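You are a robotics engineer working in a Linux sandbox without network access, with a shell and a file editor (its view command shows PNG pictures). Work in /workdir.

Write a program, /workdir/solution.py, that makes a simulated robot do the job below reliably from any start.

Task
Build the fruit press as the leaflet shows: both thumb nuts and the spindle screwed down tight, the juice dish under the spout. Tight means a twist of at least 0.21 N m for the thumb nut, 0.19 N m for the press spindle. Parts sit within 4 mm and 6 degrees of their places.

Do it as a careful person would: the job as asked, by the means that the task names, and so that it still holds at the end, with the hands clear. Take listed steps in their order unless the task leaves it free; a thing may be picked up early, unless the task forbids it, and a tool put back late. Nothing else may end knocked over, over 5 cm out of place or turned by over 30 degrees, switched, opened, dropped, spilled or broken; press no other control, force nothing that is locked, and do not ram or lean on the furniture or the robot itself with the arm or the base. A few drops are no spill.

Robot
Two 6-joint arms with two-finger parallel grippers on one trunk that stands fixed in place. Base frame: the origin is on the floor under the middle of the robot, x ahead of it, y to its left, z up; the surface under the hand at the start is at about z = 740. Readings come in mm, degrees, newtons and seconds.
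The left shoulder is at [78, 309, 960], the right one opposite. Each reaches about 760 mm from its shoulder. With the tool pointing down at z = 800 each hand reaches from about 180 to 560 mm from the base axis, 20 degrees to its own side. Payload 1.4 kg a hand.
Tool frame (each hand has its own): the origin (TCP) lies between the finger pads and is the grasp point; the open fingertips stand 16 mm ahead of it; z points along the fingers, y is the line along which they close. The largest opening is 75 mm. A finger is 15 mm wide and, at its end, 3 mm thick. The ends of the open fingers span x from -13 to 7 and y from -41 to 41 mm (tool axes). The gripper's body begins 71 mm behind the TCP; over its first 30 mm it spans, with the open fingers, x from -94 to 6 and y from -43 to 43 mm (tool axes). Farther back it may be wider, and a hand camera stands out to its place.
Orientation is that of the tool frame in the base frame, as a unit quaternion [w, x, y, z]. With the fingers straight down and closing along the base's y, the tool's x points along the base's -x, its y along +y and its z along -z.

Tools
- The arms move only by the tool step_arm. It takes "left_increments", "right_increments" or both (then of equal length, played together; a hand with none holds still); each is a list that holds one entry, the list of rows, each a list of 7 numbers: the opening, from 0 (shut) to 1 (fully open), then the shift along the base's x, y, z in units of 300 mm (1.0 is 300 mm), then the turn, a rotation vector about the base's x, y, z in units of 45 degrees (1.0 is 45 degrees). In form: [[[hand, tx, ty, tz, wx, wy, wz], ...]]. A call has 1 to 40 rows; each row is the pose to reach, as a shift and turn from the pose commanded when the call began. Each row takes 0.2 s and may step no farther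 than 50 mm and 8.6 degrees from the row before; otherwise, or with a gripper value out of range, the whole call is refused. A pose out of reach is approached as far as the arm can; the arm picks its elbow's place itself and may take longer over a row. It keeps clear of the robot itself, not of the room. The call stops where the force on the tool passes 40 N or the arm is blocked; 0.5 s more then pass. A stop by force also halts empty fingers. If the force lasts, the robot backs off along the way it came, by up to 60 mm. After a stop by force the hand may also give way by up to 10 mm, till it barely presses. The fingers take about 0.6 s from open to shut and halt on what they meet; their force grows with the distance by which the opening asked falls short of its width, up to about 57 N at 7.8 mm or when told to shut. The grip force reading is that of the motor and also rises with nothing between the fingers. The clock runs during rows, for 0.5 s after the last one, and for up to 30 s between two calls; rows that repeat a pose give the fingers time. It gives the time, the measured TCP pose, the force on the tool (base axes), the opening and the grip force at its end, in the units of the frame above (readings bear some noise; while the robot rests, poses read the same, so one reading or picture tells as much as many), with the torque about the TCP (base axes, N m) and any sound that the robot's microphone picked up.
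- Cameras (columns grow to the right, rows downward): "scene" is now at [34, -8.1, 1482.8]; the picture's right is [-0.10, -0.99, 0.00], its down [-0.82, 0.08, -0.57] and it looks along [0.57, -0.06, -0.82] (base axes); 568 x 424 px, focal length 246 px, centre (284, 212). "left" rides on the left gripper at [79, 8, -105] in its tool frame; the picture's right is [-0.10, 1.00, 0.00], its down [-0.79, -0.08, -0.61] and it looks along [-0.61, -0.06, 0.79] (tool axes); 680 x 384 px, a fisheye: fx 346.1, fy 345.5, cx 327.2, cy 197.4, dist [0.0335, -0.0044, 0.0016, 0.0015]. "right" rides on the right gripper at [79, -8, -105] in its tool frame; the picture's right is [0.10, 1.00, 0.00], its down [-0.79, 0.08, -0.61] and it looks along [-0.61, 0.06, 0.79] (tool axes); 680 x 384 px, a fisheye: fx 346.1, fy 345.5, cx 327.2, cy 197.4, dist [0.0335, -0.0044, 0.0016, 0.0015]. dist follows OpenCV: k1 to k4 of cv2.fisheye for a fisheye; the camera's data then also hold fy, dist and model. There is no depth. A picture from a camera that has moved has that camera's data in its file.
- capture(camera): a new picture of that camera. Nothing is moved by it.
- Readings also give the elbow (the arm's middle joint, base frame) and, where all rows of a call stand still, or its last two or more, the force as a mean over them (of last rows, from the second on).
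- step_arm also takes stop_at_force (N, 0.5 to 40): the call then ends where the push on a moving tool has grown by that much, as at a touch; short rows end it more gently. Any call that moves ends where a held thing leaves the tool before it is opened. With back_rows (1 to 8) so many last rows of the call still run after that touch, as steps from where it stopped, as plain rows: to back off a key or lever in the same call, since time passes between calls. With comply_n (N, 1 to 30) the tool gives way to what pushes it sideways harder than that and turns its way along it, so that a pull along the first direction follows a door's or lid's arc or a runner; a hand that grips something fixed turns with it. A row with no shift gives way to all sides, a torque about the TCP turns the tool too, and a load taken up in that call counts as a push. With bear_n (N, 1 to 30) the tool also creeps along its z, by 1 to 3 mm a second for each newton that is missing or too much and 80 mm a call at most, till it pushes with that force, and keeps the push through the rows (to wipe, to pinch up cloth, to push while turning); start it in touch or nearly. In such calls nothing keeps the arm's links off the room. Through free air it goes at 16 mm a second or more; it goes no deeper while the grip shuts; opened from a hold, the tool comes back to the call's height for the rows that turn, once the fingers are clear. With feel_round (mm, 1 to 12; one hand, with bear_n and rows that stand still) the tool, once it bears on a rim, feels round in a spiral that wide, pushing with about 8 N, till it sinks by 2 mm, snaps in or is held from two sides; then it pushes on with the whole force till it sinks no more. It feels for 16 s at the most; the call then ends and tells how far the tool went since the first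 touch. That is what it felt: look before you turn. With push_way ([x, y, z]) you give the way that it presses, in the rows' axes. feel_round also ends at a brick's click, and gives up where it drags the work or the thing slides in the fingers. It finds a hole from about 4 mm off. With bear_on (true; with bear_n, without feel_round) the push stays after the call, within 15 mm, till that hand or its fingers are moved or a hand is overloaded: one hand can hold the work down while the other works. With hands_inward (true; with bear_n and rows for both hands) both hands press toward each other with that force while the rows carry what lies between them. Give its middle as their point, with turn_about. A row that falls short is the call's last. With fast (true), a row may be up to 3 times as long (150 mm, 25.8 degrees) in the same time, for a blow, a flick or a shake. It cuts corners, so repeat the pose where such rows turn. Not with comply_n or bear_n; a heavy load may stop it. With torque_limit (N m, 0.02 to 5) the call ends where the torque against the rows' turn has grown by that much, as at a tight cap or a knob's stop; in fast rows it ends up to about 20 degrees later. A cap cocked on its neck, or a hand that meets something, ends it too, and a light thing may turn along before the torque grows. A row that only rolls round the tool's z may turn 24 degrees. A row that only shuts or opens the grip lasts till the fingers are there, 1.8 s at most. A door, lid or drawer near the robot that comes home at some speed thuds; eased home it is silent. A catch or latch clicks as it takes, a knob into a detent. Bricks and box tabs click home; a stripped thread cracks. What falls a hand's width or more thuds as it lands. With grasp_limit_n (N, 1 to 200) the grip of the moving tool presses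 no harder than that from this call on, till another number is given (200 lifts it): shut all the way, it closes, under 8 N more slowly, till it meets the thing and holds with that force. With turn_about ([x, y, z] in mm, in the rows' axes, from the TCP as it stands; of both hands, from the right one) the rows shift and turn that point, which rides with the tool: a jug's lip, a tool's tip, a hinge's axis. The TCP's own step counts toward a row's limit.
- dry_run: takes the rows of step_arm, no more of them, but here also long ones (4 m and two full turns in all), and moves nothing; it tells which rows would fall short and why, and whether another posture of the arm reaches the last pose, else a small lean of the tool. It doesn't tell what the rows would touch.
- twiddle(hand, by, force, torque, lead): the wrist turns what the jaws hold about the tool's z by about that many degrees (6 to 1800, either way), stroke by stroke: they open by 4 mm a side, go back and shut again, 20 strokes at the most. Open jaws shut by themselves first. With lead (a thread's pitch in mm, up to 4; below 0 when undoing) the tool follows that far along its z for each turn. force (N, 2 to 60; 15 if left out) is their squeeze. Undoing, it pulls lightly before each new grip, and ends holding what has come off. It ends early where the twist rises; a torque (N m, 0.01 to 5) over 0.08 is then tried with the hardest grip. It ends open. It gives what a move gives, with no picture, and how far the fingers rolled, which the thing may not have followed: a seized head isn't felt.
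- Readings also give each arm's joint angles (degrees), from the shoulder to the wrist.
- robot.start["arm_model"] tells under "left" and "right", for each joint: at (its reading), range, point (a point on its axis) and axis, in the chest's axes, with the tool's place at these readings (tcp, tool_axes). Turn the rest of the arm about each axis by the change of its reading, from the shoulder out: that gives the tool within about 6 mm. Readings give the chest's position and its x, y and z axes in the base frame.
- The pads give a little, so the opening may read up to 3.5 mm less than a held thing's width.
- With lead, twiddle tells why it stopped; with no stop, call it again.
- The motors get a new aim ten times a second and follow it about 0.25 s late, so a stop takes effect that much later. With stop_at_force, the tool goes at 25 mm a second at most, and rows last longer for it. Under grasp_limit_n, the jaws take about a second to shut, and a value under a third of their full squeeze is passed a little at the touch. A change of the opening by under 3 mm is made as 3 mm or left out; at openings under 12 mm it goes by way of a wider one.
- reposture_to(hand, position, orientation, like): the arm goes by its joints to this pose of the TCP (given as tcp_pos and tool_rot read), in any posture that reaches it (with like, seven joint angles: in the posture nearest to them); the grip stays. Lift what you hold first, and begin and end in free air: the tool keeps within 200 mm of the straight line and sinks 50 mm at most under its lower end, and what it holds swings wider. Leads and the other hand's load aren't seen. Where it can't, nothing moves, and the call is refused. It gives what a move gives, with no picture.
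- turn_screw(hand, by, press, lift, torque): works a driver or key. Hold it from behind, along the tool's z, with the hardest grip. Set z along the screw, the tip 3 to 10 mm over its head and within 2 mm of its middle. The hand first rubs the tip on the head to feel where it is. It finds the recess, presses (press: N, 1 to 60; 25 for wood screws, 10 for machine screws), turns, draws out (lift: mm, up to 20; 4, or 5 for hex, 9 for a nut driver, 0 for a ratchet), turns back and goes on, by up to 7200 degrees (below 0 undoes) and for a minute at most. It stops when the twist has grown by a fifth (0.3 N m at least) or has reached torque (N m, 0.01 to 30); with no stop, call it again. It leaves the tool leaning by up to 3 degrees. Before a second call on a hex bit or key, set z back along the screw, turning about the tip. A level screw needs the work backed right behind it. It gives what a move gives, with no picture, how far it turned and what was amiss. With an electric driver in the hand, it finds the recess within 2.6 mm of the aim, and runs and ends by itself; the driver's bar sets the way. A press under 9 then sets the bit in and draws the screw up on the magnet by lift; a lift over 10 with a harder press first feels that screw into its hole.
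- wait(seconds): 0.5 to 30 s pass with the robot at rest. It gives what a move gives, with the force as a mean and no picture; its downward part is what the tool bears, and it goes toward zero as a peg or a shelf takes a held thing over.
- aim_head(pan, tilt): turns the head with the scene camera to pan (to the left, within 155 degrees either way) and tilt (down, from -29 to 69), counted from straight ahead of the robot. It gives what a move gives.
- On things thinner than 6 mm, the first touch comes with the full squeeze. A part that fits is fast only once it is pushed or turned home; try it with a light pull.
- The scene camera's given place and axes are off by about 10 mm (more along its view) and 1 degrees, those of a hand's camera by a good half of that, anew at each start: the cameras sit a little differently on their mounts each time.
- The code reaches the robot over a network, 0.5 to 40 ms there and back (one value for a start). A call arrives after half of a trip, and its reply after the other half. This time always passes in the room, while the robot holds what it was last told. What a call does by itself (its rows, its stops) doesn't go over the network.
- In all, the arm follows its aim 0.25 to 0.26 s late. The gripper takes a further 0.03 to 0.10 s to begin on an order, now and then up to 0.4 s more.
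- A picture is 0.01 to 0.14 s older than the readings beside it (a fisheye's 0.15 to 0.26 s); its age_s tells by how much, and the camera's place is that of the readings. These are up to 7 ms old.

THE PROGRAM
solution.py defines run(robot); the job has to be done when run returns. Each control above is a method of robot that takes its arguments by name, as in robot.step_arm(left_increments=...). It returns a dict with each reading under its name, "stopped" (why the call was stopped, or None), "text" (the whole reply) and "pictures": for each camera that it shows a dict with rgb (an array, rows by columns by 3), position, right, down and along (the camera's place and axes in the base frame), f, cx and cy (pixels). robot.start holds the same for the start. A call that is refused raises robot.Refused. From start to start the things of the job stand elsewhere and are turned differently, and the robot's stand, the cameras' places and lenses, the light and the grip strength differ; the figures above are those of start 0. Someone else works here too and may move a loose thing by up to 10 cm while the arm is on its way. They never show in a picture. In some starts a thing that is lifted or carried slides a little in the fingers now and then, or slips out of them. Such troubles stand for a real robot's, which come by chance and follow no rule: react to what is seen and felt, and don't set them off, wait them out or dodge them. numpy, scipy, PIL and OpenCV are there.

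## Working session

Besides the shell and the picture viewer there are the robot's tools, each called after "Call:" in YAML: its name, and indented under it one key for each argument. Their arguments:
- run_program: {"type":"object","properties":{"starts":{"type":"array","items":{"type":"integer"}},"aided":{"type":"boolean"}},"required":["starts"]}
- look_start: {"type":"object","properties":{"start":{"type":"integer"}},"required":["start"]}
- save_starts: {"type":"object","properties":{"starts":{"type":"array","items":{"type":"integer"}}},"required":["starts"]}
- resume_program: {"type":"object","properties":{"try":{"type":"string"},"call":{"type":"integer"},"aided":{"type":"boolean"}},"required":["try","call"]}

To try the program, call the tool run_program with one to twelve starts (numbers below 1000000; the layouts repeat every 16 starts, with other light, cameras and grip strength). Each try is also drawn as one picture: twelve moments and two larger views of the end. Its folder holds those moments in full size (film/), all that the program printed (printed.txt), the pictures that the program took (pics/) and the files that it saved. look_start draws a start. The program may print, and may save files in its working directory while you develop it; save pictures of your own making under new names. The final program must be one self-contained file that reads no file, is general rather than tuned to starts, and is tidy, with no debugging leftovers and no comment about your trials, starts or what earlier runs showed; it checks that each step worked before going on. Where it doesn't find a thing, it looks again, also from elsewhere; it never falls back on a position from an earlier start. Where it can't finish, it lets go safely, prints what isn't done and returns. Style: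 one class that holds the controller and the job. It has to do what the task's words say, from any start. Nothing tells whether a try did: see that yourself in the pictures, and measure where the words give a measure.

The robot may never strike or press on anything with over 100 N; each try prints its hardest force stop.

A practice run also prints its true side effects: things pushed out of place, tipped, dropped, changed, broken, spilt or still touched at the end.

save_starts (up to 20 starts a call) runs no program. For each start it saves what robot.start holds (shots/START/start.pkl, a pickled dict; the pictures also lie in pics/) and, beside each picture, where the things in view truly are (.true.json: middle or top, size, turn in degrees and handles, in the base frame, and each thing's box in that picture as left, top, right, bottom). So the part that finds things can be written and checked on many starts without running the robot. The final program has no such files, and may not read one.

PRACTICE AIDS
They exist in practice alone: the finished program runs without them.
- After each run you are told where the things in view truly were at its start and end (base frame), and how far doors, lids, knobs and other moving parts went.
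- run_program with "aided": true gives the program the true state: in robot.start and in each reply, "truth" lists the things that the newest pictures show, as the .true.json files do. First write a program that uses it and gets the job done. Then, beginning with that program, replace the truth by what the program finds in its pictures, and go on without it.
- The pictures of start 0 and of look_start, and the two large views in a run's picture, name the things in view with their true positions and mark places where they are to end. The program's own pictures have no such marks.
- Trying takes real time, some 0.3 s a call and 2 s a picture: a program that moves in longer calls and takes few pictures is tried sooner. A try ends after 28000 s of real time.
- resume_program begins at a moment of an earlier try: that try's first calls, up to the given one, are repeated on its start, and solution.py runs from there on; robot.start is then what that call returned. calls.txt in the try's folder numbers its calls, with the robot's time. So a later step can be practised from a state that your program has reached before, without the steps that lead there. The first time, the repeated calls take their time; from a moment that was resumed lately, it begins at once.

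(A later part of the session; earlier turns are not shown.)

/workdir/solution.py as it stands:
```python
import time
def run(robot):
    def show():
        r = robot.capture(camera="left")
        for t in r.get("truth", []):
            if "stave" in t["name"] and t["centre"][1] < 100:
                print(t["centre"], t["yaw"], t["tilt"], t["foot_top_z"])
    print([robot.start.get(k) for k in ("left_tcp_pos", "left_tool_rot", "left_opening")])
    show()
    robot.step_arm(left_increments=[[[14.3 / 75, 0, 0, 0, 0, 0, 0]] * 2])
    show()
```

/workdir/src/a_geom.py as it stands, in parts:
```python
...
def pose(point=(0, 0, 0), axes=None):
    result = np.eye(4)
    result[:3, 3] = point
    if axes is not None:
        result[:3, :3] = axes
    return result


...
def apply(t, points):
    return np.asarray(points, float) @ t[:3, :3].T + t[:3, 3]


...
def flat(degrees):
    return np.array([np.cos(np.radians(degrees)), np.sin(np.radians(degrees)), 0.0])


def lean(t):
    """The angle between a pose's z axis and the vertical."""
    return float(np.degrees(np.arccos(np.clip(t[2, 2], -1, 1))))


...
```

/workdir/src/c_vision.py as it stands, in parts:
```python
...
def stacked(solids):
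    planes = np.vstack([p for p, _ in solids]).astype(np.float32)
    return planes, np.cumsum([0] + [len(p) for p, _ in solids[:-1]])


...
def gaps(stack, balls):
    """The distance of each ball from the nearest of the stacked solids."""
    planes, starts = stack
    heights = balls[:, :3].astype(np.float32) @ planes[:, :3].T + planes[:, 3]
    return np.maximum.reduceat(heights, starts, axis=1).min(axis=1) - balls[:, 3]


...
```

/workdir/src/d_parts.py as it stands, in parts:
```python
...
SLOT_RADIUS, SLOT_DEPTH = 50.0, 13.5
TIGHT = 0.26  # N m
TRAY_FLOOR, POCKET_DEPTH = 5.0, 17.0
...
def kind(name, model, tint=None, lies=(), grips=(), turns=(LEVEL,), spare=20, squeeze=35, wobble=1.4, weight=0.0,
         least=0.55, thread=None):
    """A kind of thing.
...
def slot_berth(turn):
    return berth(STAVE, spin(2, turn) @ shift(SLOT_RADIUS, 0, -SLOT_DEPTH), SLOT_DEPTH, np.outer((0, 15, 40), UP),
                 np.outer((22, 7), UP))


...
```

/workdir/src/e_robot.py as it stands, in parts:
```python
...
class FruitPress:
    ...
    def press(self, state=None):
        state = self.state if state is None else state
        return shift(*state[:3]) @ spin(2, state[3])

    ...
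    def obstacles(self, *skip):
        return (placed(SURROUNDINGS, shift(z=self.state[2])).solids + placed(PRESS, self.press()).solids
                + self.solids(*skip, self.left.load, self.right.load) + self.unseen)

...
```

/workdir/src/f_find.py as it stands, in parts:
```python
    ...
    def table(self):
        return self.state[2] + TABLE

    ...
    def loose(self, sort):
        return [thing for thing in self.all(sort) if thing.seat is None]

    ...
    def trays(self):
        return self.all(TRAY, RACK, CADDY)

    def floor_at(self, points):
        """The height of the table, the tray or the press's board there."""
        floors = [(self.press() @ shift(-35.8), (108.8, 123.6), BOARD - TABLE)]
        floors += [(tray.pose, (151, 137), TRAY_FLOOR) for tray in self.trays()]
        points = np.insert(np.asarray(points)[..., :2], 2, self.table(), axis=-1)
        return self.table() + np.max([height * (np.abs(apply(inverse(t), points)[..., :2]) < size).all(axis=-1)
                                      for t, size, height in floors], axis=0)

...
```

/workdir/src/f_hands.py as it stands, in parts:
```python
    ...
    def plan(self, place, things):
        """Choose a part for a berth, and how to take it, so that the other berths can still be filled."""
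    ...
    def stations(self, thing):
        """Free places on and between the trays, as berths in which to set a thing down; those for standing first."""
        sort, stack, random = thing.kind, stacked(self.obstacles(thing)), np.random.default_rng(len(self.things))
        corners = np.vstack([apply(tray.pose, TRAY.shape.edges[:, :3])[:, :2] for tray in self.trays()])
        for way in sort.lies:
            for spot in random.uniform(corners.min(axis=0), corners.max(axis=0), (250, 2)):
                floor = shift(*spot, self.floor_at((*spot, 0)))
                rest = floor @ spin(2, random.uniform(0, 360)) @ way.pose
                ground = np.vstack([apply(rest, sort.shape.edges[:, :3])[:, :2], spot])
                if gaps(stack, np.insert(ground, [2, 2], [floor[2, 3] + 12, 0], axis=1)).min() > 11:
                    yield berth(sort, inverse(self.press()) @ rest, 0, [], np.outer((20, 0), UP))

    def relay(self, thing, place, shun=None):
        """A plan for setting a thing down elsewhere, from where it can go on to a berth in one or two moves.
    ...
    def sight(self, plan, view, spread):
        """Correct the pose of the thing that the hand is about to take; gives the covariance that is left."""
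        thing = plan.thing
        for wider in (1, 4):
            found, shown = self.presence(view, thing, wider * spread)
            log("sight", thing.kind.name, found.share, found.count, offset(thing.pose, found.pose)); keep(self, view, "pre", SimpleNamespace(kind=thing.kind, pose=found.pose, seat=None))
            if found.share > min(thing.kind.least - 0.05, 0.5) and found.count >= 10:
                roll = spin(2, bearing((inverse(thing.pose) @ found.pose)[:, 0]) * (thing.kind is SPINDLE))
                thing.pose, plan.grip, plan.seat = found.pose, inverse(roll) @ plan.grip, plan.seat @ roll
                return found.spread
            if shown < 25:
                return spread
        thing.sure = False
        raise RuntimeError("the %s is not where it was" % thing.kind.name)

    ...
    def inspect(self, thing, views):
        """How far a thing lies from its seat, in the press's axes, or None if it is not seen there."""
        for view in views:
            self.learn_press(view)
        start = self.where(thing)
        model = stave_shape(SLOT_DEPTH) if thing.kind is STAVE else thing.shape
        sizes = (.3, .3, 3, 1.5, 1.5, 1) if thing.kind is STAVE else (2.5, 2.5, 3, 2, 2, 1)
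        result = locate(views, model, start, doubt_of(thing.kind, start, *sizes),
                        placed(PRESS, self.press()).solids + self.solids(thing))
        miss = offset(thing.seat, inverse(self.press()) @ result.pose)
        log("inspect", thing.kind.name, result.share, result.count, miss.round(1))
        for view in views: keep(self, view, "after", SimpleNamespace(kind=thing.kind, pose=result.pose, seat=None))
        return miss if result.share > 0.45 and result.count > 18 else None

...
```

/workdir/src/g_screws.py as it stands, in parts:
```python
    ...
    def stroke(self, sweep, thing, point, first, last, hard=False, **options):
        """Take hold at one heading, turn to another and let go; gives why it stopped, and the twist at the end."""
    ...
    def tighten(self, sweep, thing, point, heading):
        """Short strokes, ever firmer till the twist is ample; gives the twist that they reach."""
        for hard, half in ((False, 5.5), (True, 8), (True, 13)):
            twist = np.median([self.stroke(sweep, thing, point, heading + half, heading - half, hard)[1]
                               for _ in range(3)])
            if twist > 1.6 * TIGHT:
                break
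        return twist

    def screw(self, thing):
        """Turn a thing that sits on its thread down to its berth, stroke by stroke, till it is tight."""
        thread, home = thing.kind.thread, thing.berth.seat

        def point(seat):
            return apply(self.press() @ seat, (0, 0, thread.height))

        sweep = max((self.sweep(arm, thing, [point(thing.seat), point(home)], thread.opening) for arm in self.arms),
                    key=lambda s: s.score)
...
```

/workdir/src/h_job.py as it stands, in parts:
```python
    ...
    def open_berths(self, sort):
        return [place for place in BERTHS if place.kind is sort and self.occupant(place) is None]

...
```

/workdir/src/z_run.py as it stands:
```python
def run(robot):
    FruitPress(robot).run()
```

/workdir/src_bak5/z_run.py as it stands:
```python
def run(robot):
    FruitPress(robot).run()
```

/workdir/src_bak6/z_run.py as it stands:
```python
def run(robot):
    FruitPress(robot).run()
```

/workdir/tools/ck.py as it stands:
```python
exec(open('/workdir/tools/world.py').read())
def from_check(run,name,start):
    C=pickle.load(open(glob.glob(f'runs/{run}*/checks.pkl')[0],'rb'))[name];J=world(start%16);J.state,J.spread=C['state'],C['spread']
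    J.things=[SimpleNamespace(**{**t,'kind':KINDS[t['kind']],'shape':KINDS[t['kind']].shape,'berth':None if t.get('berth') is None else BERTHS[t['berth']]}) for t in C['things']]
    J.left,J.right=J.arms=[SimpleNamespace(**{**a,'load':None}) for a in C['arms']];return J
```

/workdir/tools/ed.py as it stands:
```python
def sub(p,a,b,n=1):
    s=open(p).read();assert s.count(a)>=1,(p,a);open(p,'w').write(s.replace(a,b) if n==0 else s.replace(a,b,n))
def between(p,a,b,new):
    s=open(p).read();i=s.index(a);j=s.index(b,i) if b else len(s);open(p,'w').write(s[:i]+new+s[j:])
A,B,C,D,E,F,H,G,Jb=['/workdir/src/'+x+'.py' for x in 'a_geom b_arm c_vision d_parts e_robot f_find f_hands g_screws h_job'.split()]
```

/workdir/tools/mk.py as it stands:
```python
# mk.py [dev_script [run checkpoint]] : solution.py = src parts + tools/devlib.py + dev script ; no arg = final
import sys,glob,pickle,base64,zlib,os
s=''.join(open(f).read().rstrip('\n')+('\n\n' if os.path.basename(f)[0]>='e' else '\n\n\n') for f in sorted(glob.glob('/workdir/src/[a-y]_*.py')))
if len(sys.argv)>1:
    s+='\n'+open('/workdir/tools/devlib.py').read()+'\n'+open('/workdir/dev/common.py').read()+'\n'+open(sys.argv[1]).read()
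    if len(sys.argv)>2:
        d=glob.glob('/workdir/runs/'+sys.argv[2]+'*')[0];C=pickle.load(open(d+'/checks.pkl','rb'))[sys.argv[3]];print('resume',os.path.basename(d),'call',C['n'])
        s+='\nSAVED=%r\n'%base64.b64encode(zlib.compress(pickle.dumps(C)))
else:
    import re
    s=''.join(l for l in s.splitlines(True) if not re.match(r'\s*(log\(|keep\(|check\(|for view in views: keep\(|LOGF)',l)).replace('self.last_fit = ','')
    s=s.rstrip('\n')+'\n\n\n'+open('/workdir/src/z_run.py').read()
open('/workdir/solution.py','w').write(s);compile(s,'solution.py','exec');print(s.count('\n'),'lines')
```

```bash
cd /workdir; for s in 43 48 38; do echo "== $s"; grep -E "^sweep|^ w .*span" runs/043_start$s/out.txt | awk '/^sweep/{printf "\n%s\n",$0;next}{printf "%s/%s/%s ", $2+0,$4+0,$8}'; echo; done | cut -c1-900; grep -E "^ w .*span" runs/043_start43/out.txt | sed -n '12,22p' | cut -c1-150
```

```text
== 43

sweep right 20 79.39 -40.61 t 989.00
28.9/120/0.09 28.9/120/0.08 28.9/120/-0.00 28.9/120/0.06 28.9/120/0.03 28.9/120/0.05 28.5/120/0.05 28.1/120/0.07 28.5/120/0.05 28.5/120/0.08 28.1/120/0.02 28.1/120/0.01 28.5/120/0.04 28.5/120/0.06 28.5/120/0.09 28.5/120/0.05 28.5/120/0.07 28.5/120/0.03 28.5/120/0.32 28.9/11/0.17 28.9/11/0.06 28.9/11/0.15 28.9/16/0.28 28.9/16/0.25 28.9/16/0.07 28.9/120/-0.08 28.9/11/0.21 28.9/11/0.07 28.9/11/0.14 28.9/16/0.23 28.9/16/0.23 28.9/16/0.21 28.9/120/-0.12 28.9/11/0.19 28.9/11/0.10 28.9/11/0.16 28.9/16/0.14 28.9/16/0.21 28.9/16/0.28 28.9/120/-0.15 28.9/11/0.15 28.9/11/0.13 28.9/11/0.19 28.9/16/0.27 28.9/16/0.27 28.9/16/0.21 
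sweep left 35 33.75 -91.25 t 1415.00
28.9/125/0.13 28.5/125/0.06 28.5/125/0.11 28.9/125/0.03 28.9/125/0.07 28.9/125/0.05 28.9/125/0.09 28.5/125/0.06 28.5/125/0.05 28.9/125/0.11 28.9/125/0.05 28.9/125/0.08 28.9/125/0.02 28.1/125/0.12 28.5/125/0.12 28.9/125/0.04 28.9/125/0.06 28.9/125/0.14 28.9/125/-0.02 28.9/11/0.15 28.9/11/0.08 28.9/11/0.16 28.9/16/0.22 28.9/16/0.20 28.9/16/0.25 28.9/125/0.17 28.9/11/0.25 28.9/11/0.12 28.9/11/0.04 28.9/16/0.24 28.9/16/0.27 28.9/16/0.21 28.9/125/-0.11 28.9/11/0.15 28.9/11/0.17 28.9/11/0.15 28.9/16/0.18 28.9/16/0.30 28.9/16/0.30 
sweep right 45 85.04 -24.96 t 1803.00
52.5/110/0.15 53.3/110/0.11 53.3/110/-0.06 52.5/110/-0.07 53.3/110/0.11 52.9/110/0.04 52.2/110/0.06 52.9/110/0.14 53.3/110/-0.12 51.8/110/0.11 52.9/110/0.17 53.3/110/-0.04 52.9/11/0.56 52.9/11/0.49 52.9/11/0.50 
== 48

sweep right 25 84.80 -45.20 t 1025.70
28.4/130/-0.03 28.9/130/0.07 29.2/130/0.05 28.4/130/0.06 29/130/0.06 29.2/130/0.05 28.4/130/0.08 29/130/0.03 28.9/130/-0.02 28.4/130/0.04 29/130/0.06 28.8/130/0.06 28.6/130/0.06 29/130/0.08 28.8/130/0.03 28.7/130/0.06 29/130/-0.10 29/11/0.21 28.9/11/0.19 28.9/11/0.27 28.9/16/0.31 28.8/16/0.33 28.7/16/0.43 
sweep left 30 38.90 -91.10 t 1321.00
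28.6/130/0.04 29/130/0.13 28.7/130/0.07 28.6/130/0.09 29/130/0.02 28.7/130/0.08 28.4/130/0.06 28.9/130/0.10 28.9/130/0.10 28.6/130/0.09 28.9/130/0.06 28.9/130/0.07 28.4/130/0.12 28.7/130/0.14 29/130/0.09 28.6/130/0.14 28.6/130/0.57 28.4/11/0.58 28.4/11/0.58 28.4/11/0.59 
sweep right 40 75.63 -14.37 t 1608.00
52/90/0.07 51.8/90/0.04 51.8/90/0.12 51.8/90/0.12 51.8/90/0.07 51.8/90/0.13 51.8/90/0.06 51.8/90/0.03 51.8/90/0.07 52/90/0.07 51.8/90/0.13 51.8/90/0.10 51.8/90/0.06 51.8/90/-0.23 53.2/11/0.48 52.9/11/0.40 52.9/11/0.46 
== 38

sweep left 50 14.07 -65.93 t 1012.40
28.5/80/0.18 29/80/0.10 28.8/80/0.17 28.8/80/0.16 29/80/0.02 28.5/80/0.08 28.5/80/0.14 29/80/0.08 28.5/80/0.15 28.5/80/0.14 29/80/0.13 28.8/80/0.10 28.8/80/0.19 29/80/0.17 28.8/80/0.03 28.5/80/0.10 29/80/0.08 28.3/80/0.03 28.8/80/-0.00 29/80/0.15 28.3/80/0.08 28.8/80/0.12 29/80/0.04 28.3/80/0.06 29/80/0.10 28.8/80/0.09 28.3/80/0.10 29/80/-0.25 29/11/0.35 29/11/0.32 29/11/0.42 29/16/0.58 29/16/0.42 29/16/0.43 
sweep left 15 58.45 -131.55 t 1358.40
28.3/180/0.06 28.3/180/0.03 28.3/180/0.03 28.3/180/0.06 28.3/180/0.05 28.3/180/0.09 28.3/180/0.08 28.3/180/0.05 28.3/180/0.07 28.3/180/0.10 28.3/180/0.10 28.3/180/0.06 28.3/180/-0.02 28.3/11/0.82 28.3/11/0.73 28.3/11/0.64 
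sweep left 35 19.75 -80.25 t 1691.30
53.4/100/0.10 52.9/100/0.05 52/100/0.05 52.9/100/0.08 53.1/100/0.08 52.4/100/0.11 52.9/100/0.11 53.1/100/0.10 52.4/100/0.06 52.7/100/0.04 53.4/100/0.11 52.9/100/0.11 52.2/100/0.25 52.4/11/0.76 52.4/11/0.76 52.2/11/0.87 
 w 28.10 span 120.00 False twist -0.02 0.01 rest 2.92 pinch [ 1.3 -0.7 -1.3] F [-7.7, -2.6, 0.3]
 w 28.50 span 120.00 False twist 0.01 0.04 rest 2.50 pinch [ 0.4 -0.2 -1.2] F [0.1, -0.5, 0.3]
 w 28.50 span 120.00 False twist 0.00 0.06 rest 2.08 pinch [ 0.6  0.2 -2.2] F [-5.7, -2.5, 0.5]
 w 28.50 span 120.00 False twist -0.02 0.09 rest 1.67 pinch [ 0.4  0.1 -0.4] F [-9.3, -6.3, 0.4]
 w 28.50 span 120.00 False twist 0.04 0.05 rest 1.25 pinch [ 0.2 -0.  -1.6] F [-4.8, -3.7, 0.1]
 w 28.50 span 120.00 False twist -0.02 0.07 rest 0.83 pinch [ 0.6  0.1 -2.6] F [-7.6, -4.7, -0.5]
 w 28.50 span 120.00 False twist 0.03 0.03 rest 0.42 pinch [ 1.1 -2.  -0.6] F [-9.7, -3.8, 0.9]
 w 28.50 span 120.00 False twist -0.04 0.32 rest 0.00 pinch [-0.1  0.1 -0.9] F [-7.3, -4.8, 0.3]
 w 28.90 span 11.00 False twist -0.06 0.17 rest 0.00 pinch [ 0.1 -0.5 -1.8] F [0.5, -0.1, 0.4]
 w 28.90 span 11.00 False twist -0.05 0.06 rest 0.00 pinch [ 0.6 -1.1 -1.3] F [0.5, 0.6, -0.3]
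 w 28.90 span 11.00 False twist -0.01 0.15 rest 0.00 pinch [ 0.8  0.3 -1.1] F [-3.1, -1.3, -0.2]
```

```bash
cd /workdir; cp -r src src_bak7; cat > /tmp/e1.py <<'E'
exec(open('tools/ed.py').read())
sub(H,'''        """Correct the pose of the thing that the hand is about to take; gives the covariance that is left."""
        thing = plan.thing
''','''        """Correct the pose of the thing that the hand is about to take; gives the covariance that is left.

        A standing stave keeps its turn, which its pocket tells better; if gripped askew it would jam there.
        """
        thing = plan.thing
        if thing.kind is STAVE and lean(thing.pose) < 30:
            spread = spread * np.outer(*[(1, 1, 1, 1, 1, 0.05)] * 2)
''')
sub(H,'''                if gaps(stack, np.insert(ground, [2, 2], [floor[2, 3] + 12, 0], axis=1)).min() > 11:
''','''                floors = self.floor_at([ground + 10 * flat(turn)[:2] for turn in range(0, 360, 90)])
                if np.ptp(floors) > 0 or (sort is SPINDLE and floors.min() != self.table() + TRAY_FLOOR):
                    continue
                if gaps(stack, np.insert(ground, [2, 2], [floor[2, 3] + 12, 0], axis=1)).min() > 11:
''')
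sub(H,'''        """Free places on and between the trays, as berths in which to set a thing down; those for standing first."""
''','''        """Free, level places on and between the trays, as berths in which to set a thing down.

        Those for standing come first. The spindle may roll, so it has to stay within a tray's rim.
        """
''')
sub(H,"return miss if result.share > 0.45 and result.count > 18 else None","return miss if result.share > max(thing.kind.least - 0.1, 0.45) and result.count > 18 else None")
sub(D,'''                 np.outer((22, 7), UP))''','''                 np.outer((22, 7), UP), 5.7)''')
sub(D,"TIGHT = 0.26  # N m","TIGHT = 0.3  # N m")
between(G,'        """Short strokes, ever firmer','    def screw(','''        """Short strokes, ever firmer till the twist is ample; gives the twist that they reach.

        They begin at several headings, since the pads hold well only between the ridges of the rim.
        """
        for hard, half in ((False, 5.5), (True, 8), (True, 10)):
            twist = max(self.stroke(sweep, thing, point, middle + half, middle - half, hard)[1]
                        for middle in heading + np.array([10, 0, -10]))
            if twist > 1.5 * TIGHT:
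                break
        return twist

''')
E
python /tmp/e1.py; python tools/mk.py; grep -h RELAY runs/04[0234]_*/out.txt | cut -c1-60 | awk '{print $3,$4}' | sort | uniq -c; grep -n -E "RELAY" runs/04[234]_*/out.txt | cut -c1-130; cat tools/world.py | head -30; cat dev/full.py
```

```text
2096 lines
      1 juice dish
      1 spindle right
      1 thumb nut
runs/043_start38/out.txt:440:== RELAY juice dish left w 55 tilt 50.00 pinch [ 0.  0. 25.] merits 7 7 at [-265.66   14.83] t 1865.7
runs/043_start53/out.txt:408:== RELAY spindle right w 10.50 tilt 118.00 pinch [  0.  -0. -27.] merits 6.43 7 at [-297.43  -80.78] 
exec(open('/workdir/tools/dv.py').read());exec(open('/workdir/tools/devlib.py').read())
def truth_of(s):
    T={}
    for c in ['scene','right','left']:
        for t in json.load(open(f'/workdir/shots/{s}/pics/000_{c}.true.json'))['things']: T[(t['name'],tuple(t['centre']))]=t
    return list(T.values())
def world(s):
    S=pickle.load(open(f'/workdir/shots/{s}/start.pkl','rb'));J=FruitPress(SimpleNamespace(start=S));T=truth_of(s);b=[t for t in T if t['name']=='press base'][0]
    W=shift(*b['centre'][:2],813)@spin(2,b['yaw']+90)@shift(36);J.state[:4]=[*W[:3,3],bearing(W[:,0])];dev_things(J,T)
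    for a in J.arms: a.joints=joints_for(a.side,tool((330,370*a.side,1030),0,20))
    return J
@guarded
def run(robot):
    J=FruitPress(Counter(robot));J.run();log('END',J.reading['time'])
```

```bash
cd /workdir; cat > /tmp/rl.py <<'E'
exec(open('/workdir/tools/ck.py').read())
import time
for s,name in ((53,'s15'),(41,'s12'),(38,'s16'),(62,'s12'),(50,'s12')):
    J=from_check('043_start%d'%s,name,s)
    for K in (SPINDLE,DISH):
        th=J.loose(K)
        if not th: continue
        t=time.time();st=list(J.stations(th[0]))
        beam=J.loose(BEAM)
        p=J.relay(th[0],J.open_berths(K)[0],beam[0] if beam else None) if K is SPINDLE or s==38 else None
        print(s,name,K.name,len(st),p and ((J.press()@p.seat)[:3,3].round(),round(lean(p.seat)),p.arm.name),round(time.time()-t))
E
timeout 570 python /tmp/rl.py
```

```text
Traceback (most recent call last):
  File "/tmp/rl.py", line 4, in <module>
    J=from_check('043_start%d'%s,name,s)
  File "<string>", line 3, in from_check
  File "<string>", line 8, in world
  File "src", line 897, in __init__
AttributeError: 'types.SimpleNamespace' object has no attribute 'Refused'
```

```bash
cd /workdir; sed -i 's/SimpleNamespace(start=S)/SimpleNamespace(start=S,Refused=KeyError)/' tools/world.py; timeout 570 python /tmp/rl.py
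```

```text
53 s15 spindle 97 (array([326., 183., 772.]), 86, 'right') 10
53 s15 juice dish 72 None 0
41 s12 spindle 60 (array([421., 214., 771.]), 86, 'right') 9
41 s12 juice dish 28 None 0
38 s16 juice dish 73 (array([ 471., -223.,  744.]), 0, 'left') 36
62 s12 spindle 0 None 3
62 s12 juice dish 17 None 0
50 s12 spindle 0 None 3
50 s12 juice dish 22 None 0
```

```bash
cd /workdir; cat > /tmp/rl2.py <<'E'
exec(open('/workdir/tools/ck.py').read())
for s,name in ((62,'s12'),(50,'s12'),(41,'s12')):
    J=from_check('043_start%d'%s,name,s)
    print(s,J.table(),[(t.kind.name[:14],t.pose[:3,3].round(1).tolist()) for t in J.things if t.seat is None])
    th=J.loose(SPINDLE)[0];stack=stacked(J.obstacles(th))
    p=apply(J.trays()[0].pose,(-60,0,5));print(J.floor_at(p),gaps(stack,np.array([[*p[:2],J.floor_at(p)+12,0]])))
E
python /tmp/rl2.py; sed -n '/^def gaps/,/^def make_view/p' src/c_vision.py
```

```text
62 738.5515932773284 [('leaflet', [652.0, 29.9, 738.3]), ('tray of parts', [446.4, -311.3, 740.0]), ('tray of staves', [456.7, 303.7, 740.0]), ('juice dish', [456.9, 481.3, 740.0]), ('spindle', [389.0, -405.1, 771.5]), ('thumb nut', [481.2, -387.0, 745.0]), ('thumb nut', [278.8, -223.9, 740.0]), ('cross beam', [336.9, -306.3, 745.0])]
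743.5515932773284 [10.63]
50 740.2129377461239 [('leaflet', [641.4, 11.4, 740.9]), ('tray of parts', [438.3, -295.7, 741.5]), ('tray of staves', [450.8, 314.2, 741.5]), ('juice dish', [366.7, 416.9, 746.5]), ('spindle', [498.8, -286.3, 773.0]), ('thumb nut', [400.7, -360.2, 746.5]), ('thumb nut', [404.1, -172.5, 746.5]), ('cross beam', [330.1, -293.2, 746.5])]
745.2129377461239 [10.87]
41 739.6375414765134 [('leaflet', [648.1, -102.6, 738.0]), ('tray of parts', [457.9, -356.2, 740.6]), ('tray of staves', [455.3, 254.3, 740.6]), ('juice dish', [420.7, 435.1, 740.6]), ('spindle', [459.5, -347.7, 772.1]), ('thumb nut', [479.3, -479.5, 745.6]), ('thumb nut', [453.0, -267.4, 745.6]), ('cross beam', [348.8, -346.5, 745.6])]
744.6375414765134 [11.26]
def gaps(stack, balls):
    """The distance of each ball from the nearest of the stacked solids."""
    planes, starts = stack
    heights = balls[:, :3].astype(np.float32) @ planes[:, :3].T + planes[:, 3]
    return np.maximum.reduceat(heights, starts, axis=1).min(axis=1) - balls[:, 3]


# ---------------------------------------------------------------------------
# Pictures: projection and the fitting of shapes to edges
# ---------------------------------------------------------------------------
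def make_view(picture, place):
```

```bash
cd /workdir; python - <<'E'
exec(open('tools/ed.py').read())
sub(H,"[floor[2, 3] + 12, 0]","[floor[2, 3] + 16, 0]")
E
python tools/mk.py; timeout 570 python /tmp/rl.py
```

```text
2096 lines
53 s15 spindle 96 (array([326., 183., 772.]), 86, 'right') 9
53 s15 juice dish 72 None 0
41 s12 spindle 73 (array([ 504., -263.,  771.]), 86, 'right') 12
41 s12 juice dish 36 None 0
38 s16 juice dish 73 (array([ 471., -223.,  744.]), 0, 'left') 36
62 s12 spindle 76 (array([ 555., -261.,  770.]), 86, 'right') 10
62 s12 juice dish 55 None 0
50 s12 spindle 68 (array([ 532., -279.,  772.]), 86, 'right') 10
50 s12 juice dish 52 None 0
```

```bash
cd /workdir; python tools/mk.py dev/full.py
```

```text
2222 lines
```

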